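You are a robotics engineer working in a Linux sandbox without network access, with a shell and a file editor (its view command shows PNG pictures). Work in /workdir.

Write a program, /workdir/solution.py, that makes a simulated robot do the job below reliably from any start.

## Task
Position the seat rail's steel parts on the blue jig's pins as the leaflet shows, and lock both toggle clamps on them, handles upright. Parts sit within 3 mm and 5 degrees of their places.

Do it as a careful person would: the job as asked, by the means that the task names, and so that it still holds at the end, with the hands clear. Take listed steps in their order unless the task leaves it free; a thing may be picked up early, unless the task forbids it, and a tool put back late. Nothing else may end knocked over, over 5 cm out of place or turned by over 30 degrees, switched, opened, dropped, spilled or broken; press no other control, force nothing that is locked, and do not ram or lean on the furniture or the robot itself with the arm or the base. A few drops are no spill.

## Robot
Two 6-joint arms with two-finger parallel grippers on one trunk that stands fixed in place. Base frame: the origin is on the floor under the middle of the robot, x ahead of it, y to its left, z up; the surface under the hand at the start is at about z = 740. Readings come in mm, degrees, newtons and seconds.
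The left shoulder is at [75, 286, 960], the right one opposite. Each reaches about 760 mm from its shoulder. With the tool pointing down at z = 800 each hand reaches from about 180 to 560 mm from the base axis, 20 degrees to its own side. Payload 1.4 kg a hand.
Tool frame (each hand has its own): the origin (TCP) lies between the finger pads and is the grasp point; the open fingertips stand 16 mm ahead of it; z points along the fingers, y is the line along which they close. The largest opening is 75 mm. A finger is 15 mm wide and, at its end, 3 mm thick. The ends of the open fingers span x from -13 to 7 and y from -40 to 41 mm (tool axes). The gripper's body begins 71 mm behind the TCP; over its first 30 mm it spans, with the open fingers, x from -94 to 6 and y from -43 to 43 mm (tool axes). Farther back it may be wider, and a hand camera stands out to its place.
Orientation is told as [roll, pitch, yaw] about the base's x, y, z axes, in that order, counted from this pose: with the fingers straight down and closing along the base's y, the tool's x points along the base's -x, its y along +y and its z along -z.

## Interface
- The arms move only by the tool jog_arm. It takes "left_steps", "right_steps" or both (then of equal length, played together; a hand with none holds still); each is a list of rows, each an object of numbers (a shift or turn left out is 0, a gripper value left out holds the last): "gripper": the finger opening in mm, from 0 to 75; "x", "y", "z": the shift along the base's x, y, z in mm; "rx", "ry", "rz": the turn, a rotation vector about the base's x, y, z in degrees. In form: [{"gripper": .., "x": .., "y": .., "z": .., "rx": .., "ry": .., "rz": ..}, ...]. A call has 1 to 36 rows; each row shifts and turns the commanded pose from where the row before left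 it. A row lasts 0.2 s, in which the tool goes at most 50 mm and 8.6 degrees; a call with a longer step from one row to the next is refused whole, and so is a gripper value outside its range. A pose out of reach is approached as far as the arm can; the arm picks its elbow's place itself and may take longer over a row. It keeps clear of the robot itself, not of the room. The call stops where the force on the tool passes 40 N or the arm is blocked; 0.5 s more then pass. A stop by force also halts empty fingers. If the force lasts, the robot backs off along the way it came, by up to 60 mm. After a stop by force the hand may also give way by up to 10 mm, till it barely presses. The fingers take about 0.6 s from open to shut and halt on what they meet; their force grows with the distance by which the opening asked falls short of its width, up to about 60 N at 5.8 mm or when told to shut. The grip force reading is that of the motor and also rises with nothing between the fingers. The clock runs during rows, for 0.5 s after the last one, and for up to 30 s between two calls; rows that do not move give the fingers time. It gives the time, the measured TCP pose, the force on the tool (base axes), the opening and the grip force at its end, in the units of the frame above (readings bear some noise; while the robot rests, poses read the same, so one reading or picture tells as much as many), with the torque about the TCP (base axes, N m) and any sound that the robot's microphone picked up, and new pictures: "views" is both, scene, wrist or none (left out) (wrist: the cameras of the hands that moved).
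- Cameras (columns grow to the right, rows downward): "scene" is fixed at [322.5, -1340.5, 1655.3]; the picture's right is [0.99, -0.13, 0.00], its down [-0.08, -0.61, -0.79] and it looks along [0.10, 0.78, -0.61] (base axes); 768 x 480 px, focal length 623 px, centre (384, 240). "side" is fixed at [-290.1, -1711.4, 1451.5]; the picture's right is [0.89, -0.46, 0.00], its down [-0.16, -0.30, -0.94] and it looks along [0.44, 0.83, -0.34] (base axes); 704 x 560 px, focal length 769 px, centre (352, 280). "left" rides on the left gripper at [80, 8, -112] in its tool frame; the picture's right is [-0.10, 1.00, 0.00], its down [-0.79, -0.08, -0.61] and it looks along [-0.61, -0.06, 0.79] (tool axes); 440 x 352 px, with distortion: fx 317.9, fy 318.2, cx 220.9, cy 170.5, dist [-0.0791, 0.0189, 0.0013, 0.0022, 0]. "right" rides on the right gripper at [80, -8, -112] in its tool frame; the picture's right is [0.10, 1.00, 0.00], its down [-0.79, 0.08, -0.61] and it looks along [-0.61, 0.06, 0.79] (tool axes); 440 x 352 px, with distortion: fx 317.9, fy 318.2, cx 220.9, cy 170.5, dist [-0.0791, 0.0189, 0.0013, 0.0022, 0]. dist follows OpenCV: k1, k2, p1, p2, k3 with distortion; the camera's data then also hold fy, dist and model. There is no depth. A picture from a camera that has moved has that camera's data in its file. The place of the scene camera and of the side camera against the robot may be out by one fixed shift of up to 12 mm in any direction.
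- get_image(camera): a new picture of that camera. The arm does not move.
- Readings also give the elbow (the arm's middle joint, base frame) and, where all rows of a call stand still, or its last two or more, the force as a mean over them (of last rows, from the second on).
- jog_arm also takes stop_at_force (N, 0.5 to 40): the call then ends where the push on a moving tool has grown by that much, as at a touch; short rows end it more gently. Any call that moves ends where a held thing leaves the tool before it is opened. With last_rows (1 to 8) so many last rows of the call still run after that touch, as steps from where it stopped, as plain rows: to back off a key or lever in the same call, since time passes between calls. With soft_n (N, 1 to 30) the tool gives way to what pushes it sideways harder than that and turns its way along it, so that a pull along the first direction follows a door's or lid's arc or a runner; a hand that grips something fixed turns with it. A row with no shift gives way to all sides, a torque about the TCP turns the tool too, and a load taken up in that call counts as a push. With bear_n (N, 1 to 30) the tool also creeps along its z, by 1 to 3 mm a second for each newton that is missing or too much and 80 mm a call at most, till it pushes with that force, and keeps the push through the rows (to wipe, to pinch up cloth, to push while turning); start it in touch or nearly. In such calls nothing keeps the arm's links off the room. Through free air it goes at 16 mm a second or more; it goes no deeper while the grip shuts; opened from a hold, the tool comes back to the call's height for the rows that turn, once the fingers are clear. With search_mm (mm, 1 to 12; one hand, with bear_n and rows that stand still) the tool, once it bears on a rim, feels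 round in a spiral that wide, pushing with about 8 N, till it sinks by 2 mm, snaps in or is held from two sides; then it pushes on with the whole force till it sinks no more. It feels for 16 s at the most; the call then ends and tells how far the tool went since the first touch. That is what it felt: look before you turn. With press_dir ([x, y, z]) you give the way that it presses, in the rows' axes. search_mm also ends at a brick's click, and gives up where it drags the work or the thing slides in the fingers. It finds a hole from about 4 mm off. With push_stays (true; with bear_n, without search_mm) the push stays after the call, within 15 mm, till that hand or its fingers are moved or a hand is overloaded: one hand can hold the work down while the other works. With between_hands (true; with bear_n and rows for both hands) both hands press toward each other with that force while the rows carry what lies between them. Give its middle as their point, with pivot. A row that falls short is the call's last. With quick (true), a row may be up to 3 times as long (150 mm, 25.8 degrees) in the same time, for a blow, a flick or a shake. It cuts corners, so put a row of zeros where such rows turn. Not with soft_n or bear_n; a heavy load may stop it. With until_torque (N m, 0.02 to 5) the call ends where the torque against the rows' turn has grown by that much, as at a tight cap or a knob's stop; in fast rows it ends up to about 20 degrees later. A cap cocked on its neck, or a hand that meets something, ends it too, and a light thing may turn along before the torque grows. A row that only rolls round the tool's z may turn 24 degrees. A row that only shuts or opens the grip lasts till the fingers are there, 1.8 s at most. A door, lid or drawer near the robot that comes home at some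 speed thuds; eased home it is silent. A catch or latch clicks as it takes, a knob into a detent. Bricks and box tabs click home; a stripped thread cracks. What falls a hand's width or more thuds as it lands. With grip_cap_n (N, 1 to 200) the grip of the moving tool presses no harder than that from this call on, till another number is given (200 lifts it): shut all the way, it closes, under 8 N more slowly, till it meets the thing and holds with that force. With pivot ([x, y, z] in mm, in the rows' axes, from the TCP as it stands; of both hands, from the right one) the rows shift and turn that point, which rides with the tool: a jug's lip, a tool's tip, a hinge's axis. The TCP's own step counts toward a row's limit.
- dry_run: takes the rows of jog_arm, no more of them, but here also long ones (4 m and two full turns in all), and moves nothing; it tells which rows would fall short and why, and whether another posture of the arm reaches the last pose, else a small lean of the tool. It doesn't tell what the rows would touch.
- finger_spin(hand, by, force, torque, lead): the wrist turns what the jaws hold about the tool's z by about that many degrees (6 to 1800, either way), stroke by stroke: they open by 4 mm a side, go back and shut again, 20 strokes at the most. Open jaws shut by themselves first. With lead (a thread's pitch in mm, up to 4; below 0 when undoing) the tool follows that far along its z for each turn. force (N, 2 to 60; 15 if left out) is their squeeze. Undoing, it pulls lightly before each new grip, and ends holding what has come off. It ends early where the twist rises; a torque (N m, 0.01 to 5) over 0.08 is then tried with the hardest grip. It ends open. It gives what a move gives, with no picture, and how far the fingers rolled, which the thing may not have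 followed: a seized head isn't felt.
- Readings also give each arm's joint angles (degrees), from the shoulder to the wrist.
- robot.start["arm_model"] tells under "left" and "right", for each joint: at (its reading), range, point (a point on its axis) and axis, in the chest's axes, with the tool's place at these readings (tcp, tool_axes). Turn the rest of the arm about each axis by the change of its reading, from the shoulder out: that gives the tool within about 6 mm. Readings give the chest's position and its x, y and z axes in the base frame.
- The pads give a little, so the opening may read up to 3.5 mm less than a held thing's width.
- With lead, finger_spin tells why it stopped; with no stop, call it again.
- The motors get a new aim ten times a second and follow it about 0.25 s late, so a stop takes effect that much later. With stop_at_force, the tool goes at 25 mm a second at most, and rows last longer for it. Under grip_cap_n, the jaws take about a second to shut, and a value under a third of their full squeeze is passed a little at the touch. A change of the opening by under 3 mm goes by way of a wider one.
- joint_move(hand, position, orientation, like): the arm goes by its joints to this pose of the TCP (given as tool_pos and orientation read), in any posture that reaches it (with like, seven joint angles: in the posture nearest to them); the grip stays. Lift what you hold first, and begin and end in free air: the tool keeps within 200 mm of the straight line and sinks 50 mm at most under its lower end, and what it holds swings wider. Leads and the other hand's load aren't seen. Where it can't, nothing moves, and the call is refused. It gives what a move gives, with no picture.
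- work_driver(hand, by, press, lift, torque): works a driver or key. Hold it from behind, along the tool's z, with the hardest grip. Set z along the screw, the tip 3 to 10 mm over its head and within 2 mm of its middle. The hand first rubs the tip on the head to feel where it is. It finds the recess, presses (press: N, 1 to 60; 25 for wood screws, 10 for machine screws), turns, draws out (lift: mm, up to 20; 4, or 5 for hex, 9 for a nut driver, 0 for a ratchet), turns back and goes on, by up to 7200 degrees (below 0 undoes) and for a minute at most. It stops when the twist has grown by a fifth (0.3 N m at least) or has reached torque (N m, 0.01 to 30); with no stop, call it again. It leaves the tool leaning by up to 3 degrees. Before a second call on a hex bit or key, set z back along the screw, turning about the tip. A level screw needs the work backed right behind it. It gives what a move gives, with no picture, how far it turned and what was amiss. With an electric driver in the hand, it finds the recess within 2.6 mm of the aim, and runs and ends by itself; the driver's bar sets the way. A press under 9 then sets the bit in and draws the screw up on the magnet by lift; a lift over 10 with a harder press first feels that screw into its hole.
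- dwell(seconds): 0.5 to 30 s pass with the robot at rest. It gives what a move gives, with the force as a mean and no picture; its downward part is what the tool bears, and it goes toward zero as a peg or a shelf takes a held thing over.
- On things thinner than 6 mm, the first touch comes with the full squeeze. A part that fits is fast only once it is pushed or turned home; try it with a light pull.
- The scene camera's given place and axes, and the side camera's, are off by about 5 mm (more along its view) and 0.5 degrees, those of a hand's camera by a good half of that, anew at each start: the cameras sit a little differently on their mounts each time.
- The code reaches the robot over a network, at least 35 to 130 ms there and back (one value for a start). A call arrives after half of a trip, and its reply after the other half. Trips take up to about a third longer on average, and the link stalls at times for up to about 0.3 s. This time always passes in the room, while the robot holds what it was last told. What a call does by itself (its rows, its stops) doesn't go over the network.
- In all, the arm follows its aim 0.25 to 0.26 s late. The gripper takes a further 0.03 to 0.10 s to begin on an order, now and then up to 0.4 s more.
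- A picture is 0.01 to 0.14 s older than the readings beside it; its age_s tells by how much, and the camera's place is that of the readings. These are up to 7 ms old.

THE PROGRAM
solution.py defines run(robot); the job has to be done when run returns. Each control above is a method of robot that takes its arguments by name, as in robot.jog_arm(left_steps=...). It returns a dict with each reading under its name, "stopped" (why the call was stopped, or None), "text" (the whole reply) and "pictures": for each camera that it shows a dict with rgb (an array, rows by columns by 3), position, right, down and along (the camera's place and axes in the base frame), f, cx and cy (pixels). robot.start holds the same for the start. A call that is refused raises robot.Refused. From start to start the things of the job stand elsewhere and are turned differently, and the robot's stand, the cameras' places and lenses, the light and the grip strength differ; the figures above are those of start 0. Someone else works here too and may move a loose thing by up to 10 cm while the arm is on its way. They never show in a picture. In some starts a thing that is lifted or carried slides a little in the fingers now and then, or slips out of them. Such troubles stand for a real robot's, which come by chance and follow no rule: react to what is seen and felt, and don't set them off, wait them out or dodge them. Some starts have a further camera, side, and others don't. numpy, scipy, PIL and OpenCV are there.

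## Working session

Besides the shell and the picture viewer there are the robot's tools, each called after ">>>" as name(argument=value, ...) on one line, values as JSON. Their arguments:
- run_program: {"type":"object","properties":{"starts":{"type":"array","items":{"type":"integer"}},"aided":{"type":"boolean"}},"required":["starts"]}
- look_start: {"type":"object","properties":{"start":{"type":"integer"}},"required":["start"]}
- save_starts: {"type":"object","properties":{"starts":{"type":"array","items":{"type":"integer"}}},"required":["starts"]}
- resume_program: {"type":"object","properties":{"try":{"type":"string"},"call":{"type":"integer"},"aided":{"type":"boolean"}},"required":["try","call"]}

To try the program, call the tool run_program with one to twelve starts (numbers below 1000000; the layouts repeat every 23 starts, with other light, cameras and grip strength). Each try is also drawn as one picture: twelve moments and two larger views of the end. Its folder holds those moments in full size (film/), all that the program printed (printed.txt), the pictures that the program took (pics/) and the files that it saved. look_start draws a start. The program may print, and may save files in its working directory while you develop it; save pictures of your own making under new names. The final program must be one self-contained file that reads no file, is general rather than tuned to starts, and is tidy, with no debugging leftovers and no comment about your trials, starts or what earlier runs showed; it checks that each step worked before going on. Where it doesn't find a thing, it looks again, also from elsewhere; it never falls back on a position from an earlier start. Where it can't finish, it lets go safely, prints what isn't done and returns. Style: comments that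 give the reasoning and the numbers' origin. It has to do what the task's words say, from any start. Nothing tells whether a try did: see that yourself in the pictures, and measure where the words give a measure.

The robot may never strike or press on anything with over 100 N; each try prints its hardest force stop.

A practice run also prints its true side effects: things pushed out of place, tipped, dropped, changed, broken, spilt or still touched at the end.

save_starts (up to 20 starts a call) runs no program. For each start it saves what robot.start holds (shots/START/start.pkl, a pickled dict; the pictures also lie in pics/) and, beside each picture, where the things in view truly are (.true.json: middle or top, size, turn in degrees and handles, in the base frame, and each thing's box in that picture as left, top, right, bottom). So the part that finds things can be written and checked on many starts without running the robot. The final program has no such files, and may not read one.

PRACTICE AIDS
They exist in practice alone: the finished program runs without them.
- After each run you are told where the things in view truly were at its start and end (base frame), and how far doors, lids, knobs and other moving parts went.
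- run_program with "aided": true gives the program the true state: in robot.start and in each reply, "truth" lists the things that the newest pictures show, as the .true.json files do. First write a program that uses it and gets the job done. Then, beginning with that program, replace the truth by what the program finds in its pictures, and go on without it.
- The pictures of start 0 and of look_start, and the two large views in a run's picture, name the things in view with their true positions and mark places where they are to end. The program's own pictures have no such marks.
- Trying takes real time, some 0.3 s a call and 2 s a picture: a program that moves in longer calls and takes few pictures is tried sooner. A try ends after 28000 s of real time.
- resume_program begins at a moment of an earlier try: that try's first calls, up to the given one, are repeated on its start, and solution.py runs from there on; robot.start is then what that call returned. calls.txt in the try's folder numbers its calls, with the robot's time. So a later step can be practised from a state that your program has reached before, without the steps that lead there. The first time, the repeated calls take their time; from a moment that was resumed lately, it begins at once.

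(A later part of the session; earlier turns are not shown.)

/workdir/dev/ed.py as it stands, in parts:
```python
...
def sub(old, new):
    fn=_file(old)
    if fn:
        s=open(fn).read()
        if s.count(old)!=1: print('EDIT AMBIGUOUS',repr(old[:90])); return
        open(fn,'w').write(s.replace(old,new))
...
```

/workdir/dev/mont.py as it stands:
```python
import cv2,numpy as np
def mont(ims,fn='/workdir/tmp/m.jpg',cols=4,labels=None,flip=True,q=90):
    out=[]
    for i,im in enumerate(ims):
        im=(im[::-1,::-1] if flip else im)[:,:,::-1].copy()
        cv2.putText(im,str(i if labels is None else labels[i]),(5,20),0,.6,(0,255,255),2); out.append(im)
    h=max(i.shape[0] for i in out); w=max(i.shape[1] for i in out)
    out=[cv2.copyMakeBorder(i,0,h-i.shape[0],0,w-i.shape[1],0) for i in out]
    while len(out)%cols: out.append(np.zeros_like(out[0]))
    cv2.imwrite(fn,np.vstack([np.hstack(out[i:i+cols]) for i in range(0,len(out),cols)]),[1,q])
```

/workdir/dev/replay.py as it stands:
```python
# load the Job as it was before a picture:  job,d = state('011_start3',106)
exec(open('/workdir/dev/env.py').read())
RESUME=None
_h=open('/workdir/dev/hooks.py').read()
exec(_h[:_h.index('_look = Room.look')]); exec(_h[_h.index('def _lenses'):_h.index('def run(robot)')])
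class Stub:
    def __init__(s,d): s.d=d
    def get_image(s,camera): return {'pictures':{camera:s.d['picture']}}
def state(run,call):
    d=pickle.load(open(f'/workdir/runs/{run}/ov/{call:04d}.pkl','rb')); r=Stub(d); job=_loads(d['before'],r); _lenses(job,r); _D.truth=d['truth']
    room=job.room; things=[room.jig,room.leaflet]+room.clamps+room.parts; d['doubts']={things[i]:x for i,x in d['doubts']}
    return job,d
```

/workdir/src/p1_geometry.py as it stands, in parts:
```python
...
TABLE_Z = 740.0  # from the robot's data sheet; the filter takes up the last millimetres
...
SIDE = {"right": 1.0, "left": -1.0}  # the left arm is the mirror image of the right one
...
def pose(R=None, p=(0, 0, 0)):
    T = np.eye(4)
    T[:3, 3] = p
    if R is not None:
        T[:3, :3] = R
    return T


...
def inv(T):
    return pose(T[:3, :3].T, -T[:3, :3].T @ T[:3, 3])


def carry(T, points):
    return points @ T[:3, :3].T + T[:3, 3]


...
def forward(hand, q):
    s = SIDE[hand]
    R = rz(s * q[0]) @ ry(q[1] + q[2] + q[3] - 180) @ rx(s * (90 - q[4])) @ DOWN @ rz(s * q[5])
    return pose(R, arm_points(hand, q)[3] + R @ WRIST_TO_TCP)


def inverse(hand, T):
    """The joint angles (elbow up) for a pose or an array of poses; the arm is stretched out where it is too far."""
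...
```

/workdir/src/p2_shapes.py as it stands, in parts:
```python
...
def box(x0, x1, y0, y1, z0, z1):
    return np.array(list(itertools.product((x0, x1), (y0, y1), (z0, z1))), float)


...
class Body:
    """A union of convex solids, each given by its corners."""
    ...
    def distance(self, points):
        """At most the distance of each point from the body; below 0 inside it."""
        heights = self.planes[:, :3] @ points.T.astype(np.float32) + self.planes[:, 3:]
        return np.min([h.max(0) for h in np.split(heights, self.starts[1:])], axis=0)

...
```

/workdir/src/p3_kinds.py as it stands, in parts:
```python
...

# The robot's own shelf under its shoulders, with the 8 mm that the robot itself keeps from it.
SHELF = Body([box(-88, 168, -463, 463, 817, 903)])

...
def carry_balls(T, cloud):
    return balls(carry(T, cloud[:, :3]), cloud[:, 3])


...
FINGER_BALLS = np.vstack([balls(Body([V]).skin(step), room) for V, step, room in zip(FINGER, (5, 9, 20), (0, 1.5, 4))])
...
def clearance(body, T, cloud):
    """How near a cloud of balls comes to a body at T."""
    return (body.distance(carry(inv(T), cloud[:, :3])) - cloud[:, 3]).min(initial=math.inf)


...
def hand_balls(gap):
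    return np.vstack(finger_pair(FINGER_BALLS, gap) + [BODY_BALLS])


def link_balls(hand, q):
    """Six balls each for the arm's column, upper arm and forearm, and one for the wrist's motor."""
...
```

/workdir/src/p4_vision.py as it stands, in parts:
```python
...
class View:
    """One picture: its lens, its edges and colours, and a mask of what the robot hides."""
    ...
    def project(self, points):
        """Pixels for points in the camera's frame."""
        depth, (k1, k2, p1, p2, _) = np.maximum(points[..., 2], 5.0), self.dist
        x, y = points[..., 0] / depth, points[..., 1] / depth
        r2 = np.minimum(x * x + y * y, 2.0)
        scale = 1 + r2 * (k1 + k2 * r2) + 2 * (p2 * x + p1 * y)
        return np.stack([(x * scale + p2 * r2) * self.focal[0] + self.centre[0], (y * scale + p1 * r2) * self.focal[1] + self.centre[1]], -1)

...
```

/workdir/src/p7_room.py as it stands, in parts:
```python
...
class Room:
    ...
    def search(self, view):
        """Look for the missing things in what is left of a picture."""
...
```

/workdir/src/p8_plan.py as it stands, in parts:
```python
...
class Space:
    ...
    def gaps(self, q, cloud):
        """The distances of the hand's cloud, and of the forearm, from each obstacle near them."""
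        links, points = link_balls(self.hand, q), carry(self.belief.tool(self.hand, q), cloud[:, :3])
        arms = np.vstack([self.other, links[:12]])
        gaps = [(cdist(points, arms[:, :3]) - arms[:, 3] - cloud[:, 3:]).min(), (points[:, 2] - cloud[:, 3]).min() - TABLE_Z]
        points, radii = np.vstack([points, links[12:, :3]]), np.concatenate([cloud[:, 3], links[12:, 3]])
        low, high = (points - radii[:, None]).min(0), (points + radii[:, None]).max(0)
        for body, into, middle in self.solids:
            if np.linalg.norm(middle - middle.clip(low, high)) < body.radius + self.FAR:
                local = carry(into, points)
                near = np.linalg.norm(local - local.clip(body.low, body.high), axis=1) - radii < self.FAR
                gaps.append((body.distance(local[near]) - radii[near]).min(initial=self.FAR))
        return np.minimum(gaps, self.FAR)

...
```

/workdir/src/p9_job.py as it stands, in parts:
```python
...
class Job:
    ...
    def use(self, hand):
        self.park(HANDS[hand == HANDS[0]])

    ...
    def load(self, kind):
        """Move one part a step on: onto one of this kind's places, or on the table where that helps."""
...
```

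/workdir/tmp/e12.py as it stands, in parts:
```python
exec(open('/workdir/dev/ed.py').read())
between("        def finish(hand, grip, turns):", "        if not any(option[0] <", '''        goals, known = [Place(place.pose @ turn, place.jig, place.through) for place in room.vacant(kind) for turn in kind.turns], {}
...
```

```bash
cd /workdir && cat > tmp/sh2.py <<'E'
import pickle,re,sys
exec(open('/workdir/dev/env.py').read())
res=[]
for r in ('036_start45','036_start22'): res+=pickle.load(open(f'/workdir/runs/{r}/res.pkl','rb'))
D=[]
for e in res:
    t=e['text']
    if 'other arm' in t: continue
    if 'every row' in t: e['xb']=None; D.append(e); continue
    m=re.search(r'\(row (\d+): .*?short by ([\d.]+) mm and ([\d.]+)',t); r=int(m[1])
    if r<=6: print('early',r,m[2],m[3],e['hand'],round(e['y']),round(e['z']),e['x']); continue
    e['xb']=e['xs'][r-6]+float(m[2]); e['short']=float(m[2]); e['deg']=float(m[3]); D.append(e)
pickle.dump(D,open('tmp/shelf.pkl','wb'))
rows=[]
for e in D:
    if e['xb'] is None: continue
    T=pose(e['R'],(e['xb'],e['y'],e['z'])); hb=hand_balls(e['gap']); cb=carry_balls(T,hb); q=inverse(e['hand'],T)
    d=SHELF.distance(cb[:,:3])-cb[:,3]; lb=link_balls(e['hand'],q)[12:]; dl=SHELF.distance(lb[:,:3])-lb[:,3]
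    k=d.argmin(); rows.append((min(d[k],dl.min()),dl.min()<d[k],*hb[k],*cb[k,:3],e['gap'],e['short'],e['deg'],e['hand']=='left'))
rows=np.array(rows); print(len(rows),np.percentile(rows[:,0],[0,5,25,50,75,90,95,99,100]))
print(rows[np.argsort(-rows[:,0])[:50]].round())
E
OMP_NUM_THREADS=1 python3 tmp/sh2.py
```

```text
early 6 11.0 0.0 left 368 875 180
early 6 5.0 0.0 right -182 763 148
448 [-23.54 -18.69  -9.94  -1.8    7.04  11.77  14.92  21.95  29.22]
[[  29.    0.    6.  -51.  -29.    2.  199.  138.  928.   75.    5.    0.    1.]
 [  29.    0.    5.  -55.  -48.    4.  201.  272.  904.   60.    5.    0.    1.]
 [  24.    0.    6.  -16.  -10.    2.  193. -164.  796.   16.    4.    0.    0.]
 [  24.    0.    5.  -30.  -40.    2.  191. -330.  928.   33.    3.    0.    0.]
 [  22.    0.  -94.   43.  -60.    5.  195. -200.  899.   16.    4.    0.    0.]
 [  22.    0.    7.   11.   14.    0.  190.  -88.  802.   16.    3.    0.    0.]
 [  22.    0.   -2.  -11.   15.    0.  190. -433.  802.   16.    6.    0.    0.]
 [  21.    0.    7.   11.   14.    0.  189. -290.  799.   16.    5.    0.    0.]
 [  21.    0.    6.  -30.  -29.    2.  191. -202.  809.   33.    5.    0.    0.]
 [  21.    0.    7.  -11.   14.    0.  189.  330.  845.   16.    5.    0.    1.]
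 [  20.    0.    6.  -11.   -0.    0.  186. -313.  797.   16.    4.    0.    0.]
 [  19.    0.  -51.   43.  -82.    5.  185. -332.  793.   33.    5.    0.    0.]
 [  18.    0.   87.    8. -122.   23.  209. -413.  892.   16.    4.    0.    0.]
 [  17.    0.  -72.  -33.  -48.    4.  186. -360.  924.   16.    6.    0.    0.]
 [  17.    0.    7.  -19.   14.    0.  185. -307.  803.   33.    4.    0.    0.]
 [  17.    0.    6.  -43.  -60.    5.  190. -346.  906.   16.    6.    0.    0.]
 [  17.    0.    5.  -42.  -48.    4.  189. -424.  853.   33.    5.    0.    0.]
 [  17.    0.   87.   -8. -122.   23.  208.  347.  880.   16.    5.    0.    1.]
 [  17.    0.  -80.   43.  -82.    5.  190. -239.  799.   33.    3.    0.    0.]
 [  16.    0.    6.  -43.  -60.    5.  189. -130.  889.   16.    5.    0.    0.]
 [  16.    0.    7.   20.    9.    0.  184. -417.  804.   33.    5.    0.    0.]
 [  15.    0.    6.  -43.  -60.    5.  188.  306.  852.   16.    4.    0.    1.]
 [  15.    0.    6.   43.  -60.    5.  188. -274.  820.   16.    4.    0.    0.]
 [  15.    0.  -50.  -43.  -84.    5.  184.  361.  797.   16.    5.    0.    1.]
 [  15.    0.  -94.   43.  -60.    5.  188. -226.  884.   16.    5.    0.    0.]
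 [  15.    0.    6.  -43.  -60.    5.  188. -149.  903.   16.    4.    0.    0.]
 [  15.    0.    6.  -16.  -10.    2.  184.  -15.  814.   16.    4.    0.    0.]
 [  14.    0.    6.   43.  -60.    5.  187. -431.  844.   16.    3.    0.    0.]
 [  14.    0.    6.  -16.   -3.    0.  182.   97.  804.   33.    5.    0.    1.]
 [  14.    0.  -80.  -43.  -67.    5.  187. -288.  809.   33.    3.    0.    0.]
 [  14.    0.  -94.   43.  -60.    5.  187.  384.  847.   16.    4.    0.    1.]
 [  13.    0.    7.   19.   14.    0.  181.  283.  804.   33.    4.    0.    1.]
 [  13.    0.    6.  -43.  -60.    5.  186. -142.  899.   16.    5.    0.    0.]
 [  13.    0.  -94.   43.  -60.    5.  186. -113.  819.   16.    5.    0.    0.]
 [  13.    0.    6.  -11.    4.    0.  181. -164.  804.   16.    3.    0.    0.]
 [  13.    0.  -87.  -43.  -82.    5.  185.   89.  799.   16.    3.    0.    1.]
 [  12.    0.    6.  -43.  -60.    5.  185.   56.  855.   16.    4.    0.    1.]
 [  12.    0.    6.   43.  -60.    5.  185. -241.  911.   16.    4.    0.    0.]
 [  12.    0.    7.   40.   14.    0.  180.  288.  811.   75.    5.    0.    1.]
 [  12.    0.    6.   43.  -60.    5.  185. -396.  836.   16.    4.    0.    0.]
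 [  12.    0.    6.  -43.  -60.    5.  185. -424.  828.   16.    5.    0.    0.]
 [  12.    0.   39.    0. -122.   14.  183.  324.  929.   33.    3.    0.    1.]
 [  12.    0.    5.  -42.  -48.    4.  184. -274.  817.   33.    6.    0.    0.]
 [  12.    0.    6.   43.  -60.    5.  185. -137.  835.   16.    5.    0.    0.]
 [  12.    0.  -94.   43.  -60.    5.  185. -144.  835.   16.    6.    0.    0.]
 [  12.    0.    6.   43.  -60.    5.  185. -259.  832.   16.    5.    0.    0.]
 [  12.    0.    6.  -43.  -60.    5.  185. -322.  832.   16.    5.    0.    0.]
 [  12.    0.    6.  -43.  -60.    5.  185. -407.  837.   16.    5.    0.    0.]
 [  11.    0.    6.   43.  -60.    5.  184.  352.  818.   16.    4.    0.    1.]
 [  11.    0.  -94.  -43.  -84.    5.  184. -432.  806.   16.    4.    0.    0.]]
```

```bash
cd /workdir && cat > tmp/sh3.py <<'E'
import pickle,re,sys
exec(open('/workdir/dev/env.py').read())
from scipy.optimize import least_squares
D=pickle.load(open('tmp/shelf.pkl','rb'))
B=[e for e in D if e['xb'] is not None]; F=[e for e in D if e['xb'] is None]
def Ts(L,k): return np.array([pose(e['R'],(k(e),e['y'],e['z'])) for e in L])
TB,TF=Ts(B,lambda e:e['xb']),Ts(F,lambda e:e['xs'][-1]+3)
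sB,sF=(np.array([SIDE[e['hand']] for e in L]) for L in (B,F))
def clr(p,T,s,all=False):
    x1,z0,z1,y1=160,p[0],p[1],p[2]; S=p[3:].reshape(-1,4)
    c=np.einsum('nij,nkj->nki',T[:,:3,:3],S[None,:,:3]*np.c_[np.ones(len(s)),s,np.ones(len(s))][:,None])+T[:,None,:3,3]
    lo,hi=np.array([-80,-y1,z0]),np.array([x1,y1,z1])
    d=np.linalg.norm(c-c.clip(lo,hi),axis=2)-S[:,3]
    return d if all else d.min(1)
rng=np.random.default_rng(0); 
for n in (3,4,5,6,8):
    best=None
    for t in range(25):
        S=np.array([(-10,0,-10,35),(-40,0,-70,60),(80,0,-115,35),(-44,0,-150,50),(-20,0,-40,45),(-44,0,-110,50),(0,0,5,25),(-44,0,-190,50)][:n],float)+rng.normal(0,10,(n,4))
        p0=np.r_[825,895,455,S.ravel()]
        f=lambda p: np.r_[clr(p,TB,sB),np.minimum(clr(p,TF,sF),0),(p-p0)*0.01]
        r=least_squares(f,p0,loss='soft_l1',f_scale=1.5,max_nfev=80)
        if best is None or r.cost<best.cost: best=r
    p=best.x; c=clr(p,TB,sB)
    print(n,round(best.cost),p[:3].round(),np.percentile(c,[0,2,10,50,90,98,100]),np.percentile(clr(p,TF,sF),[0,2,10]))
    print(np.c_[p[3:].reshape(-1,4).round(),np.bincount(clr(p,TB,sB,True).argmin(1),minlength=n)])
E
OMP_NUM_THREADS=1 python3 tmp/sh3.py
```

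```text
3 2219 [588. 861. 429.] [-19.   -12.3   -5.93  -0.04   7.93  22.15  55.35] [-11.56  -5.58  -0.04]
[[ 108.   91.  158.    0.  160.]
 [ -40.   -2.  -65.   76.  233.]
 [  86.   -9. -126.   18.   55.]]
4 1376 [577. 859. 432.] [-23.27 -13.94  -3.9   -0.03   4.06  13.42  21.2 ] [-15.11  -6.69  -0.03]
[[ 148.  -32.  144.    0.  173.]
 [ -30.    4.  -57.   68.  133.]
 [  83.   -7. -125.   21.   53.]
 [ -59.    2.  -70.   70.   89.]]
5 1233 [689. 866. 427.] [-26.94  -8.36  -3.29  -0.     4.57  12.55  38.23] [-10.93  -4.78  -0.  ]
[[  91.   86.   64.    0.  165.]
 [  87.   -8. -129.   16.   54.]
 [ -49.  121.   11.    0.   64.]
 [ -59.   -6.  -78.   64.   50.]
 [  -9.  -33.  -26.   31.  115.]]
6 1232 [605. 859. 434.] [-21.55 -11.48  -3.28  -0.03   3.86  11.06  19.66] [-6.54 -1.21 -0.03]
[[ 147.  -30.  143.    0.  161.]
 [ -18.   25.  -37.   43.  105.]
 [  33.   30.  -92.   19.   15.]
 [ -59.    2.  -69.   70.   98.]
 [  -6.  -52.  -56.   16.   16.]
 [  84.   -8. -125.   20.   53.]]
8 757 [795. 855. 431.] [-22.13  -7.17  -2.48  -0.06   2.92   5.64  19.68] [-5.53 -1.16 -0.06]
[[ 118.   -3.   29.    0.   66.]
 [  -5.   32.   -2.   21.   69.]
 [  -2.   45.  -57.   24.   68.]
 [ -62.    1.  -68.   69.   97.]
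 [  -5.  -46.  -57.   23.   43.]
 [  86.   -8. -122.   20.   61.]
 [   1.  -36.   10.   13.   42.]
 [ -36.   -2. -186.   33.    2.]]
```

```bash
cd /workdir && cat > tmp/sh4.py <<'E'
import pickle,re,sys
exec(open('/workdir/dev/env.py').read())
from scipy.optimize import least_squares
D=pickle.load(open('tmp/shelf.pkl','rb'))
B=[e for e in D if e['xb'] is not None]; F=[e for e in D if e['xb'] is None]
for mode in ('own','75'):
    def clouds(L,k): return np.array([carry_balls(pose(e['R'],(k(e),e['y'],e['z'])),hand_balls(e['gap'] if mode=='own' else 75)) for e in L])
    CB,CF=clouds(B,lambda e:e['xb']),clouds(F,lambda e:e['xs'][-1]+3)
    def clr(p,C,all=False):
        lo,hi=np.array([-80,-p[3],p[1]]),np.array([p[0],p[3],p[2]])
        d=np.linalg.norm(C[...,:3]-C[...,:3].clip(lo,hi),axis=2)-C[...,3]-p[4]
        return d if all else d.min(1)
    p0=np.array([130,850,870,430,35.])
    r=least_squares(lambda p:np.r_[clr(p,CB),np.minimum(clr(p,CF),0)],p0,loss='soft_l1',f_scale=1.5)
    p=r.x;c=clr(p,CB); print(mode,r.cost,p,np.percentile(c,[0,2,10,50,90,98,100]),np.percentile(clr(p,CF),[0,2,10]))
    if mode=='75':
        k=clr(p,CB,True).argmin(1); hb=hand_balls(75)
        o=np.argsort(-c)
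        print(np.c_[c,hb[k],CB[np.arange(len(k)),k,:3],sB if 0 else [SIDE[e['hand']] for e in B]][np.r_[o[:25],o[-15:]]].round())
E
OMP_NUM_THREADS=1 python3 tmp/sh4.py
```

```text
own 6277.364608979039 [103.63 819.82 818.02 421.62  69.11] [-25.09 -19.7  -11.87   2.23  18.48  27.65  60.28] [-28.81 -16.93  -6.9 ]
75 2121.0620219597445 [153.35 791.04 852.96 430.03   7.58] [-16.47 -11.48  -5.61   0.16   4.62  17.15  65.41] [-16.19 -10.54   0.02]
[[  65.    7.  -40.   14.    0.  218.  137.  888.   -1.]
 [  49.    7.  -40.   14.    0.  205. -338.  876.    1.]
 [  39.    7.  -40.   14.    0.  200.  303.  848.   -1.]
 [  26.    7.  -38.   16.    0.  138. -280.  887.    1.]
 [  23.    7.  -38.   16.    0.  161. -459.  861.    1.]
 [  22.    6.  -45.  -10.    2.  176. -444.  868.    1.]
 [  19.    7.   40.   14.    0.  180.  288.  811.   -1.]
 [  19.    7.   38.   16.    0.  176. -258.  867.    1.]
 [  19.    6.   45.  -10.    2.  175.  324.  871.   -1.]
 [  17.    7.   38.   16.    0.  178. -395.  835.    1.]
 [  15.  -94.   43.  -84.    5.  181.  -96.  791.    1.]
 [  13.    7.   40.   14.    0.  174. -277.  848.    1.]
 [  13.  -38.   61.  -48.    2.  175.  433.  824.   -1.]
 [  12.    7.   38.   16.    0.  141.  284.  873.   -1.]
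 [  12.    6.  -51.  -29.    2.  175. -412.  852.    1.]
 [  11.    5.   62.  -48.    4.  176.  361.  833.   -1.]
 [   9.   -7.   40.   15.    0.  162.  288.  867.   -1.]
 [   9.    7.   40.   14.    0.  170. -249.  804.    1.]
 [   8.    7.   38.   16.    0.  169.  323.  841.   -1.]
 [   8.  -72.   62.  -48.    4.  163.  446.  800.   -1.]
 [   7.  -88.   64.  -60.    4.  170. -172.  861.    1.]
 [   7.  -88.   64.  -60.    4.  169.  369.  863.   -1.]
 [   6.  -46.  -61.  -48.    2.  168. -433.  809.    1.]
 [   6.    7.   40.   14.    0.  167.  309.  825.   -1.]
 [   5.   -2.  -40.   15.    0.  166. -429.  819.    1.]
 [ -10.   87.    8. -122.   23.  169.  -71.  867.    1.]
 [ -10.   87.   -8. -122.   23.  174.  112.  829.   -1.]
 [ -10.   87.    8. -122.   23.  174.  -74.  811.    1.]
 [ -11.   87.    8. -122.   23.  173. -326.  795.    1.]
 [ -11.   87.    8. -122.   23.  173. -269.  825.    1.]
 [ -11.   87.    8. -122.   23.  172. -411.  831.    1.]
 [ -12.   87.    8. -122.   23.  172. -299.  847.    1.]
 [ -12.   87.   -8. -122.   23.  171.  399.  860.   -1.]
 [ -13.   87.    8. -122.   23.  171.  -21.  796.    1.]
 [ -14.   87.    8. -122.   23.  170. -303.  830.    1.]
 [ -14.   87.    8. -122.   23.  170. -197.  833.    1.]
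 [ -15.   87.    8. -122.   23.  169. -145.  858.    1.]
 [ -15.   87.    8. -122.   23.  169. -207.  857.    1.]
 [ -16.   87.    8. -122.   23.  168. -166.  846.    1.]
 [ -16.   87.    8. -122.   23.  167. -370.  843.    1.]]
```

```bash
cd /workdir && cat > tmp/sh5.py <<'E'
import pickle,re,sys
exec(open('/workdir/dev/env.py').read())
from scipy.optimize import least_squares
D=pickle.load(open('tmp/shelf.pkl','rb'))
B=[e for e in D if e['xb'] is not None]; F=[e for e in D if e['xb'] is None]
hb=hand_balls(75); nf=2*len(FINGER_BALLS)
g=np.where(np.arange(len(hb))<nf,np.searchsorted([1,3],hb[:,3]),3+np.searchsorted([6,15,24],hb[:,3]))
print(np.bincount(g))
def clouds(L,k): return np.array([carry_balls(pose(e['R'],(k(e),e['y'],e['z'])),hb) for e in L])
CB,CF=clouds(B,lambda e:e['xb']),clouds(F,lambda e:e['xs'][-1]+3)
def clr(p,C,all=False):
    lo,hi=np.array([-80,-p[3],p[1]]),np.array([p[0],p[3],p[2]])
    d=np.linalg.norm(C[...,:3]-C[...,:3].clip(lo,hi),axis=2)-C[...,3]-p[4:11][g]
    return d if all else d.min(1)
p0=np.array([150,800,860,430,10,10,10,5,5,0,5.])
r=least_squares(lambda p:np.r_[clr(p,CB),np.minimum(clr(p,CF),0),(p-p0)*.02],p0,loss='cauchy',f_scale=1.5)
p=r.x;c=clr(p,CB); print(r.cost,p,np.percentile(c,[0,2,10,25,50,75,90,98,100]),np.percentile(clr(p,CF),[0,2,10]))
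k=clr(p,CB,True).argmin(1)
o=np.argsort(-c)
print(np.c_[c,hb[k],CB[np.arange(len(k)),k,:3],[SIDE[e['hand']] for e in B]][np.r_[o[:45],o[-25:]]].round())
import matplotlib; matplotlib.use('Agg'); import matplotlib.pyplot as P
E
OMP_NUM_THREADS=1 python3 tmp/sh5.py; grep -n "SHELF" src/*.py
```

```text
[168 212  40 134   6   2   4]
420.08976294086233 [152.29 796.43 854.83 426.26  12.5   10.29   7.79   8.41   5.     1.55  -1.68] [-9.38 -5.53 -1.51 -0.79  0.06  1.09  3.2  14.2  60.58] [-9.31 -5.33  0.75]
[[  61.    7.  -40.   14.    0.  218.  137.  888.   -1.]
 [  44.    7.  -40.   14.    0.  205. -338.  876.    1.]
 [  35.    7.  -40.   14.    0.  200.  303.  848.   -1.]
 [  21.    7.  -38.   12.    0.  160. -458.  865.    1.]
 [  20.    6.  -45.  -10.    0.  176. -444.  868.    1.]
 [  19.    7.  -38.   16.    0.  138. -280.  887.    1.]
 [  16.  -94.   43.  -84.    5.  181.  -96.  791.    1.]
 [  15.    7.   40.   14.    0.  180.  288.  811.   -1.]
 [  15.    6.   45.  -10.    0.  175.  324.  871.   -1.]
 [  14.    7.   38.   16.    0.  176. -258.  867.    1.]
 [  13.    7.   38.   16.    0.  178. -395.  835.    1.]
 [  12.  -38.   61.  -48.    2.  175.  433.  824.   -1.]
 [  11.    5.   62.  -48.    2.  176.  361.  833.   -1.]
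 [  11.    6.  -51.  -29.    2.  175. -412.  852.    1.]
 [   9.    7.   40.   14.    0.  174. -277.  848.    1.]
 [   9.  -55.   61.  -48.    2.  172.  432.  804.   -1.]
 [   8.  -88.   64.  -60.    4.  170. -172.  861.    1.]
 [   7.  -88.   64.  -60.    4.  169.  369.  863.   -1.]
 [   6.  -46.  -61.  -48.    2.  166.  395.  785.   -1.]
 [   6.    7.   38.   16.    0.  141.  284.  873.   -1.]
 [   5.  -46.  -61.  -48.    2.  168. -433.  809.    1.]
 [   5.  -94.   43.  -84.    5.  171.  -53.  837.    1.]
 [   5.  -88.   64.  -60.    4.  169. -194.  800.    1.]
 [   5.    5.  -64.  -60.    4.  169. -406.  850.    1.]
 [   5.   87.    8. -122.   23.  182.   71.  842.   -1.]
 [   5.  -94.   43.  -84.    5.  171. -160.  815.    1.]
 [   5.   87.   -8. -122.   23.  180.  -97.  865.    1.]
 [   5.    7.   40.   14.    0.  170. -249.  804.    1.]
 [   5.  -55.   61.  -48.    2.  166. -365.  787.    1.]
 [   5.    5.  -64.  -60.    4.  169. -410.  820.    1.]
 [   5.   87.   -8. -122.   23.  181. -256.  854.    1.]
 [   4.   87.   -8. -122.   23.  181. -178.  838.    1.]
 [   4.   87.   -8. -122.   23.  181. -149.  820.    1.]
 [   4.   87.   -8. -122.   23.  181. -350.  847.    1.]
 [   4.  -44.    0. -185.   37.  192. -207.  815.    1.]
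 [   4.   87.    8. -122.   23.  181.  335.  850.   -1.]
 [   4.  -88.  -64.  -60.    4.  168.  199.  820.   -1.]
 [   4.  -72.  -62.  -48.    2.  168.   89.  857.   -1.]
 [   4.  -88.  -64.  -60.    4.  167. -433.  846.    1.]
 [   4.    7.   38.   16.    0.  169.  323.  841.   -1.]
 [   4.  -44.    0. -185.   37.  187. -114.  871.    1.]
 [   3.  -72.  -62.  -48.    2.  167. -431.  836.    1.]
 [   3.  -88.   64.  -60.    4.  167. -166.  860.    1.]
 [   3.  -88.   64.  -60.    4.  162. -114.  866.    1.]
 [   3.  -88.   64.  -60.    4.  167.  -33.  806.    1.]
 [  -3.  -72.   62.  -48.    2.  152. -282.  864.    1.]
 [  -3.    7.   38.   16.    0.  159.  -76.  862.    1.]
 [  -3.  -47.   52.  -25.    2.  161.  -94.  855.    1.]
 [  -3.   87.    8. -122.   23.  174.  -74.  811.    1.]
 [  -3.    7.  -38.   16.    0.  155. -239.  864.    1.]
 [  -3.   87.   -8. -122.   23.  172.  232.  862.   -1.]
 [  -3.  -47.   52.  -25.    2.  160.  408.  857.   -1.]
 [  -3.    7.  -38.   16.    0.  160.   18.  859.   -1.]
 [  -3.   87.    8. -122.   23.  173. -326.  795.    1.]
 [  -4.   87.    8. -122.   23.  173. -269.  825.    1.]
 [  -4.   87.    8. -122.   23.  169.  -71.  867.    1.]
 [  -4.   -8.   38.   16.    0.  150. -238.  863.    1.]
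 [  -4.   87.    8. -122.   23.  172. -411.  831.    1.]
 [  -4.   87.    8. -122.   23.  172. -299.  847.    1.]
 [  -5.  -47.   52.  -25.    2.  158.  416.  859.   -1.]
 [  -6.   87.   -8. -122.   23.  171.  399.  860.   -1.]
 [  -6.   -3.   38.   16.    0.  151.  -47.  862.    1.]
 [  -6.   -3.   38.   16.    0.  155.  159.  861.   -1.]
 [  -6.   87.    8. -122.   23.  171.  -21.  796.    1.]
 [  -7.   87.    8. -122.   23.  170. -303.  830.    1.]
 [  -7.   87.    8. -122.   23.  170. -197.  833.    1.]
 [  -8.   87.    8. -122.   23.  169. -145.  858.    1.]
 [  -8.   87.    8. -122.   23.  169. -207.  857.    1.]
 [  -9.   87.    8. -122.   23.  168. -166.  846.    1.]
 [  -9.   87.    8. -122.   23.  167. -370.  843.    1.]]
src/p3_kinds.py:140:SHELF = Body([box(-88, 168, -463, 463, 817, 903)])
src/p7_room.py:110:        view.mask |= view.outline(SHELF, C, 4)
src/p8_plan.py:73:        solids = room.solids(skip=[room.held(hand), *skip]) + [(SHELF, np.eye(4))]Traceback (most recent call last):
  File "/workdir/tmp/sh5.py", line 21, in <module>
    import matplotlib; matplotlib.use('Agg'); import matplotlib.pyplot as P
    ^^^^^^^^^^^^^^^^^
ModuleNotFoundError: No module named 'matplotlib'
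```

View /workdir/start0/pics/000_side.png

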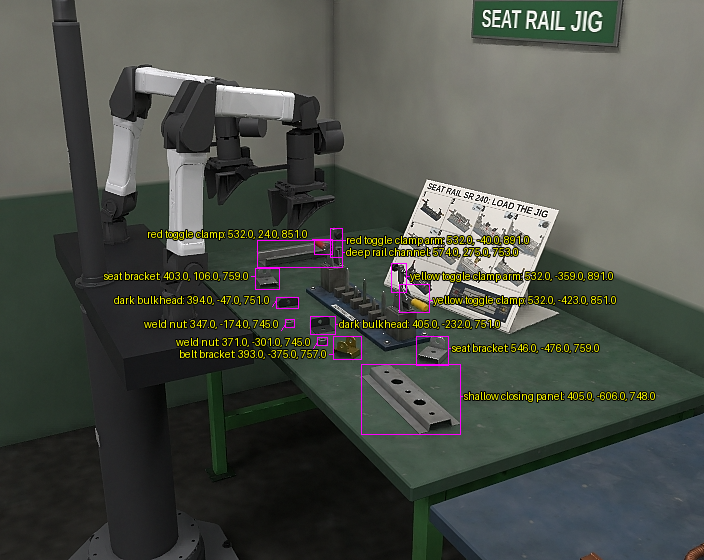

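```bash
cd /workdir && cat > tmp/sh6.py <<'E'
exec(open('/workdir/dev/env.py').read())
st=pickle.load(open('shots/0/start.pkl','rb')); ims=[]
for cam in ('side','scene'):
    p=st['pictures'][cam]; v=View(cam,p); C=inv(pose(np.c_[p['right'],p['down'],p['along']],p['position']))
    im=cv2.resize((255*(v.rgb/255.)**.5).astype(np.uint8),None,fx=2,fy=2)
    for b,col in ((box(-80,160,-455,455,825,895),(255,0,0)),(box(-80,152,-426,426,796,855),(0,255,255))):
        u=v.project(carry(C,b))*2+.5
        for i,j in itertools.combinations(range(8),2):
            if (b[i]!=b[j]).sum()==1: cv2.line(im,tuple(u[i].astype(int)),tuple(u[j].astype(int)),col,1)
    c=u.mean(0).astype(int); x=max(0,c[0]-350); y=max(0,c[1]-350); ims.append(cv2.resize(im[y:y+700,x:x+700],(700,700)))
cv2.imwrite('tmp/ov.png',np.hstack(ims)[...,::-1])
E
OMP_NUM_THREADS=1 python3 tmp/sh6.py
```

```text
(no output)
```

View /workdir/tmp/ov.png

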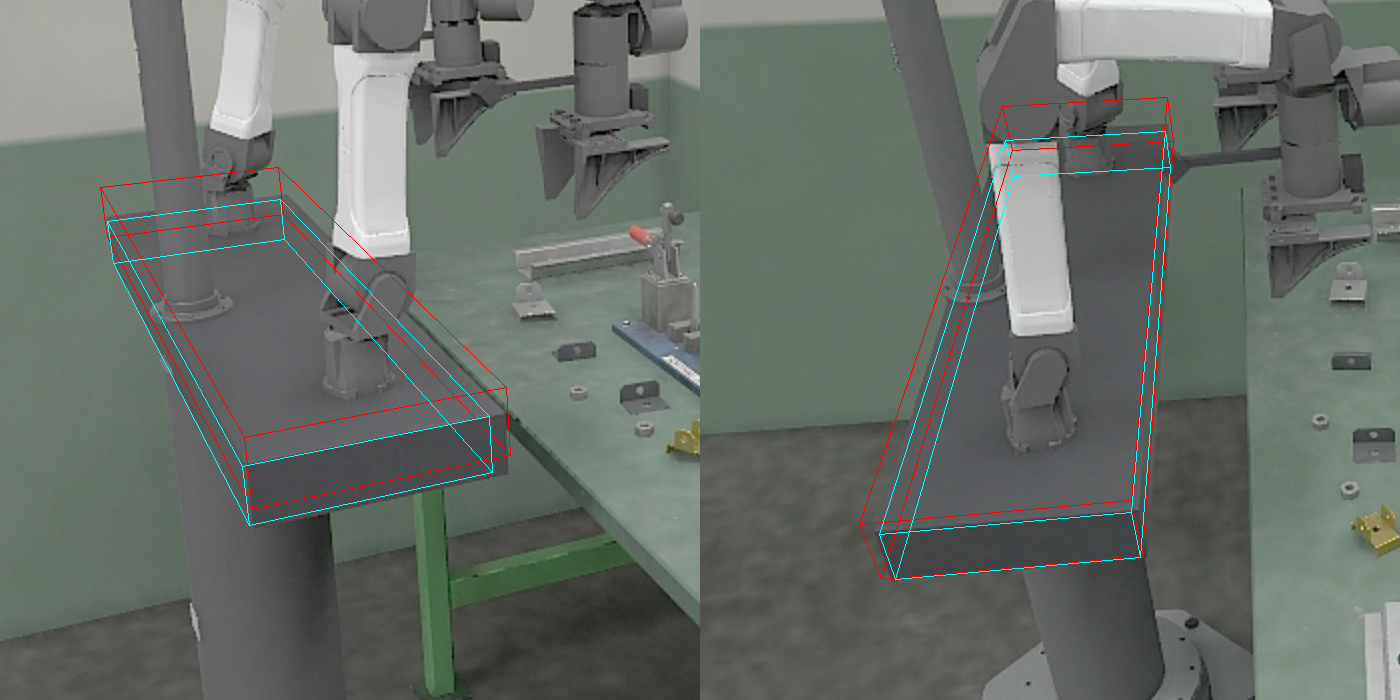

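```bash
cd /workdir && cat > tmp/sh7.py <<'E'
import pickle,re,sys
exec(open('/workdir/dev/env.py').read())
D=pickle.load(open('tmp/shelf.pkl','rb'))
B=[e for e in D if e['xb'] is not None]
S=Body([box(-80,160,-430,430,800,860)]); hb=hand_balls(75); rows=[]
for e in B:
    T=pose(e['R'],(e['xb'],e['y'],e['z'])); q=inverse(e['hand'],T); cb=carry_balls(T,hb); L=link_balls(e['hand'],q)
    d=S.distance(cb[:,:3])-cb[:,3]; da=cdist(cb[:,:3],L[:12,:3])-L[:12,3]-cb[:,3:]; k=d.argmin()
    rows.append((min(d.min(),da.min()),d.min(),da.min(),da.min(0).argmin(),*hb[k],*cb[k,:3],SIDE[e['hand']],*q))
rows=np.array(rows); print(np.percentile(rows[:,0],[0,2,10,25,50,75,90,95,98,100]))
print(rows[np.argsort(-rows[:,0])[:32]].round())
E
OMP_NUM_THREADS=1 python3 tmp/sh7.py
```

```text
[-25.42 -13.39  -7.    -1.39   0.45   4.09   5.46   6.     6.6   15.93]
[[  16.   16.  128.    2.  -94.   43.  -84.    5.  181.  -96.  791.    1.   38.   45.  158.  -75.   51.  -96.]
 [   9.    9.   71.    5.  -44.    0. -110.   37.  202.  445.  906.   -1.  -49.   -5.  160.    3.   77.   59.]
 [   9.    9.  108.    0.  -46.   61.  -48.    2.  170. -368.  793.    1.   17.   53.  142.   24.  151.  -80.]
 [   8.    8.   97.    0.  -38.  -61.  -48.    2.  169.  400.  791.   -1.    3.   41.  154.   -3.  142. -104.]
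 [   7.    7.   90.    0.    6.  -40.   -0.    0.  167. -290.  795.    1.    2.   46.  121.   59.   93.   51.]
 [   7.    7.   66.    4.    6.   51.  -29.    2.  169. -158.  806.    1.   31.   39.  123.   47.   77.  -16.]
 [   7.    7.   32.    3.    6.   42.  -23.    2.  169. -198.  797.    1.   15.   36.  133.   41.   73.  -14.]
 [   7.    7.   39.    7.    6.  -51.  -29.    2.  163. -347.  792.    1.  -13.   48.  125.   56.   77.   -5.]
 [   7.    7.  104.    5.  -46.  -61.  -48.    2.  168. -433.  809.    1.  -51.   17.  143.   24.   72.   56.]
 [   7.    7.   60.    7.    5.  -38.  -32.    2.  168. -425.  795.    1.  -26.   50.  119.   58.   98.  -12.]
 [   7.    7.   80.    0.    7.   40.   14.    0.  167.  309.  825.   -1.   -9.   40.  119.   69.   98.   70.]
 [   6.    6.  120.    0.  -88.   64.  -60.    4.  170. -172.  861.    1.   40.   39.  119.   59.   89. -106.]
 [   6.    6.   98.    8.    5.   52.  -40.    2.  166.  192.  792.   -1.   32.   57.  114.   57.   64.   29.]
 [   6.    6.  107.    0.    6.  -40.   -0.    0.  166. -211.  794.    1.   19.   45.  119.   58.   82.   63.]
 [   6.    6.   38.    5.    6.   38.  -16.    2.  168.  240.  794.   -1.    9.   26.  140.   36.   69.   25.]
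 [   6.    6.   42.    5.    6.  -51.  -29.    2.  168. -272.  803.    1.    3.   32.  136.   41.   69.   23.]
 [   6.    6.  111.    0.    6.  -40.    4.    0.  166. -172.  795.    1.   13.   39.  128.   47.   64.   67.]
 [   6.    6.  112.    2.   -2.  -40.   15.    0.  166. -429.  819.    1.  -30.   29.  121.   60.  117.   71.]
 [   6.    6.  204.    0.    7.  -40.   14.    0.  166.  -53.  796.   -1.   46.   49.  103.   27.   30.  -19.]
 [   6.    6.   90.    1.    7.  -40.   14.    0.  166. -236.  812.    1.   16.   33.  124.   60.   88.   61.]
 [   6.    6.   88.    5.  -44.    0. -110.   37.  203.  454.  883.   -1.  -52.    6.  156.    4.   72.   70.]
 [   6.    6.   62.    1.    7.  -40.   14.    0.  166. -311.  811.    1.  -19.   18.  136.   51.   91.   62.]
 [   6.    6.   66.    4.    6.  -42.  -14.    2.  165. -310.  792.    1.   -5.   37.  132.   45.   88.   35.]
 [   6.    6.  104.    1.    7.   40.   14.    0.  166. -412.  815.    1.  -17.   38.  120.   65.   99.  -87.]
 [   6.    6.    9.    4.   -8.   38.   16.    0.  164.  289.  866.   -1.  -28.  -27.  150.   60.   82.   85.]
 [   6.    6.   62.    7.    7.   40.   14.    0.  166. -272.  803.    1.   27.   37.  124.   58.  102.  -24.]
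 [   6.    6.  151.    0.    7.  -41.    9.    0.  164. -155.  794.    1.   39.   46.  108.   69.   91.   89.]
 [   6.    6.  121.    1.    6.  -40.   -0.    0.  166. -165.  796.    1.   33.   30.  126.   47.   81.   66.]
 [   6.    6.   65.    0.    7.   41.    9.    0.  166. -294.  798.    1.   -2.   21.  137.   47.   76.  -70.]
 [   6.    6.  105.    8.  -72.  -62.  -48.    4.  165.  125.  790.   -1.   54.   47.  112.   64.  112.  -36.]
 [   6.    6.   64.    8.    7.  -40.   14.    0.  166. -190.  840.    1.    6.   32.  126.   60.   53.   28.]
 [   6.    6.   43.    5.    7.  -40.   14.    0.  166. -348.  836.    1.  -12.   10.  135.   54.   98.   37.]]
```

```bash
cd /workdir && cp -r src tmp/src_bak5 && cat dev/ed.py && cat tmp/plan.py && cat > tmp/e13.py <<'E'
exec(open('/workdir/dev/ed.py').read())
sub('''# The robot's own shelf under its shoulders, with the 8 mm that the robot itself keeps from it.
SHELF = Body([box(-88, 168, -463, 463, 817, 903)])''','''# The robot's own shelf under its shoulders, and 8 mm round it: the robot refuses to come within 6 mm.
SHELF = Body([box(-88, 168, -438, 438, 792, 868)])''')
sub('''        gaps = [(cdist(points, arms[:, :3]) - arms[:, 3] - cloud[:, 3:]).min(), (points[:, 2] - cloud[:, 3]).min() - TABLE_Z]
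''','''        gaps = [(cdist(points, arms[:, :3]) - arms[:, 3] - cloud[:, 3:]).min(), (points[:, 2] - cloud[:, 3]).min() - TABLE_Z,
                clearance(SHELF, inv(forward(self.hand, q)), cloud)]  # the robot itself goes by what its motors read
''')
E
python3 tmp/e13.py
```

```text
import glob as _g
def _file(text):
    fs=[f for f in sorted(_g.glob('/workdir/src/p*.py')) if text in open(f).read()]
    if len(fs)!=1: print('EDIT FAILED',len(fs),repr(text[:90])); return None
    return fs[0]
def sub(old, new):
    fn=_file(old)
    if fn:
        s=open(fn).read()
        if s.count(old)!=1: print('EDIT AMBIGUOUS',repr(old[:90])); return
        open(fn,'w').write(s.replace(old,new))
def between(a, b, new):
    fn=_file(a)
    if fn:
        s=open(fn).read(); i=s.index(a); j=s.find(b,i) if b else len(s)
        if j<0 or s.count(a)!=1: print('EDIT END FAILED',repr(a[:60]),repr(b)); return
        open(fn,'w').write(s[:i]+new+s[j:])
exec(open('/workdir/dev/replay.py').read())
LEAF=pickle.load(open('/workdir/tmp/leaf.pkl','rb'))
class R:
    def __init__(s,d): s.start=d
    def get_image(s,camera): return {'pictures':{camera:s.start['pictures'][camera]}}
def world(s):
    j=Job(R(pickle.load(open(f'/workdir/shots/{s}/start.pkl','rb')))); room=j.room; b=j.belief; s%=23
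    b.put(room.jig,lying(*LAY[s]['jig']),[1]*6); b.put(room.leaflet,LEAF[s],[1]*6)
    for c,a in zip(room.clamps,CLAMP_AXLES): b.put(c,a@pose(rx(-88)),[1]*6,parent=room.jig)
    for k,T in truths(s): b.put(next(p for p in room.parts if p.kind is k and not p.known),T,[1]*6)
    room.note_ground()
    room.jig_views=dict.fromkeys(HANDS,5)
    return j
def gd(g):
    return f"p{-math.degrees(math.asin(g.pose[2,0])):.0f}"+('' if np.allclose(g.coming,g.pose) else 's%d,%d,%d'%(*untwist(inv(g.pose)@g.coming)[[5,3]],math.degrees(math.acos(g.way[2]))))+('W' if g.pinch.sloping else 'e' if g.pinch.cost==2 else '')
if __name__=='__main__' and len(sys.argv)>1:
  for s in map(int,sys.argv[1:]):
    j=world(s); room=j.room; out=[]; t=time.time(); loaded=[]
    for kind,spots in STEPS:
        for it in range(10):
            if not room.vacant(kind): break
            todo=[p for p in room.loose() if p.kind is kind]; t1=time.time()
            try: c,p,h,g,pl=j.planner.next_move(todo)
            except Setback:
                for p,pl in zip(todo,room.vacant(kind)):
                    out.append(f"**{kind.name[:4]}{room.place(p)[:2,3].round()}**"); j.belief.put(p,pl.pose,[1]*6,parent=room.jig); room.loaded[p]=pl
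                break
            j.belief.put(p,pl.pose,[1]*6,parent=pl.jig)
            out.append(f"{p.kind.name[:2]}{h[0].upper()}{c:.0f}{gd(g)}{'' if pl.jig else '>'}"+(f'({time.time()-t1:.0f}s)' if time.time()-t1>10 else ''))
            if pl.jig: room.loaded[p]=min(room.places[kind],key=lambda o:apart(o.pose,pl.pose))
    for c,a in zip(room.clamps,CLAMP_AXLES):
        try: h,arc=j.planner.swing(c,a); out.append(h[0].upper()); j.belief.put(c,a,[1]*6,parent=room.jig)
        except Setback: out.append('**clamp**')
    print(s,f'{time.time()-t:.0f}s',*out,flush=True)
```

```bash
cd /workdir && (OMP_NUM_THREADS=1 python3 tmp/plan.py 22 20 0 2 4 6 8 10 12 14 16 18 > tmp/pl_a.txt 2>&1 &) ; OMP_NUM_THREADS=1 timeout 560 python3 tmp/plan.py 21 1 3 5 7 9 11 13 15 17 19 > tmp/pl_b.txt 2>&1; cat tmp/pl_a.txt tmp/pl_b.txt
```

```text
22 75s chL18p-13s0,0,6>(14s) chL5p10 buR22p-10> buR11p40 buL25p-27s-40,20,24>(20s) buR3p20 nuR11p10 nuL25p-10> nuL9p10 paR17p-10W> paR2p12 seR1p10 seL2p30 beR2p-0 R R
20 23s **chan[264. 256.]** buR4p40 buR6p40 **nut[ 607. -242.]** **nut[347.  51.]** **pane[ 745. -328.]** seL12p-30e> seL2p-20 **seat[ 792. -204.]** beR4p40 R R
0 37s seL9p10> chL13p10> chR3p-10 buR3p20 buR3p20 nuR9p10 nuR10p10 paR1p12 seR1p10 seR26p-24s-8,3,0W>(11s) seR4p20e beR2p10 R R
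2 21s chR1p-0 buR6p-10 buR9p-10 nuR9p10 nuR14p10 paR1p12 seR5p-0e seR6p50 beR2p-0 R R
4 24s chL11p-0> chR4p-10 buR3p20 buL10p-10> buR3p20 nuR9p10 nuR10p10 paR1p12 seR2p-0 seL16p50e> seR2p30 beR2p10 R R
6 15s chR8p20 buR3p20 buR10p-10> buR3p20 nuR9p10 nuR10p30 paR1p12 seR3p30 seL4p50 beR3p20 R R
8 18s chL4p-10 buL3p20 buR20p40e> buL3p20 nuL9p10 nuL10p30 paR9p12> paL1p12 seR2p20 seL7p10e beR12p30 L R
10 22s chR4p10 buR4p10 buR14p-0e> buR3p20 nuR22p-20> nuR9p10 nuR22p-30> nuR9p10 paR1p12 seR2p-10 seL6p50 beR2p-0 R R
12 31s chL10p-0> chR3p-0 buL5p40 buL14p40> buR4p20 nuR9p10 nuR10p30 paR2p17 seL3p40 seR12p-30> seR2p10 beR8p14s2,-10,11(15s) L R
21 25s chL12p-0> chR4p-10 buR3p20 buR5p-0 nuR10p30 nuL11p30 paR1p12 seR2p30 seR3p30 beR7p10e L R
1 22s chR2p-0 buR3p20 buL12p-20> buR3p20 nuR9p10 nuR9p10 paR1p12 seR3p30 seL9p20> seR2p20 beR2p20 R R
3 19s chR1p-0 buR3p20 buR4p10 nuR9p10 nuR9p10 paR1p12 seR4p40 seL12p30> seR2p30 beR2p20 R R
5 31s chL1p-0 buL3p20 buL10p-0> buL3p20 nuL14p30 nuR23p-20> nuL10p10 paR9p-0> paL1p12 seL1p10 seR3p40 beL3p-10 L L
7 26s chR8p20 buR3p20 buL10p-0> buR3p20 nuR10p30 nuR26p50> nuR10p30 paR1p12 seR2p20 seR3p40 beR2p10 R R
9 35s chR1p-0 buR3p20 buR3p20 nuR11p30 nuL23p-20s-5,2,0>(14s) nuR9p10 paR2p-0 seR2p30 seL11p30> seR2p20 beR2p10 R R
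11 25s chR3p-0 buR3p20 buL12p40> buR3p20 nuR9p10 nuL27p-22s15,-6,2> nuR10p10 paR1p12 seR2p30 seL9p20> seR2p20 beR2p20 R R
13 27s chR4p10 buR3p20 buL10p20> buR3p20 nuR10p10 nuR24p-36s2,-1,11> nuR10p10 paR1p12 seR3p20 seL9p-0> seR1p10 beR4p-0 R R
15 22s chR1p-0 buR3p20 buL10p20> buR3p20 nuL21p-20> nuR10p10 nuR23p50> nuR9p10 paR1p12 seR2p30 seR4p50 beR2p10 R R
17 22s chL9p-0> chR1p-0 buR3p20 buL4p30 nuR9p10 nuR9p10 paR7p-0 seR1p10 seL9p20> seR1p10 beR2p20 R R
19 26s chR8p20 buL4p40 buR10p-10> buR3p20 nuR9p10 nuR10p10 paR1p12 seL8p-0> seR1p10 seR12p30e> seR2p20 beR2p10 R R
```

```bash
cd /workdir && W=230 dev/lg 035_start19 30 62; echo; W=230 dev/lg 035_start40 48 66
```

```text
[31] look right: jig q0.59 sh0.1 s2
[31] next_move [345.2 129.4 740 ] -> 4.3 channel right grip(w-43 pitch10) jig[0 0 34.]@180
[31] pick channel right grip(w-43 pitch10)
[33] look right: jig q0.83 sh0.2 s2; chann q0.87 sh0.7 s7 e[-5.7 7.7 -0 ] 0d tilt0/0
[35] look right: jig q0.80 sh0.1 s2
[36] anchor [0 0.2 1.1 -0.5 0.2 0.1]
[41] pick SETBACK the right arm won't come to rest at its aim
[41] back_off
[42] next_move [345.3 129.7 740 ] -> 7.8 channel right grip(w-43 pitch10) jig[0 0 34.]@180
[42] pick channel right grip(w-43 pitch10)
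[44] look right: jig q0.82 sh0.2 s2; chann q0.86 sh0.7 s0 e[-5.7 7.7 -0.1] 0d tilt0/0
[46] look right: jig q0.77 sh0.1 s1
[52] pick SETBACK the right arm won't come to rest at its aim
[52] back_off
[53] next_move [345.3 129.7 740 ] -> 8.1 channel left grip(w-43 pitch-0) table[311.1 78.9 740 ]@23
[53] pick channel left grip(w-43 pitch-0)
[57] look left: jig q0.76 sh0.2 s2; chann q0.81 sh0.8 s2 e[-5.7 7.6 -0 ] 0d tilt0/0
[59] look left: jig q0.78 sh0.1 s4

[49] look left: jig q0.68 sh0.0 s0; chann* q0.78 sh0.3 s0 e[-0 -3.5 -0.6] -0d tilt1/0
[49] put channel left table[278.8 121.7 740 ]@-113
[51] look left: chann* q0.82 sh0.3 s1 e[-0.1 -5.5 -0.1] -0d tilt1/1
[57] put SETBACK the left arm won't come to rest at its aim
[57] back_off
[59] look left: chann* q0.81 sh0.3 s1 e[-0.2 -5.8 -0.4] 0d tilt2/2
[59] put channel left table[278.8 121.7 740 ]@-113
[61] look left: chann* q0.82 sh0.3 s1 e[-0.2 -5.8 0.4] 0d tilt2/2
```

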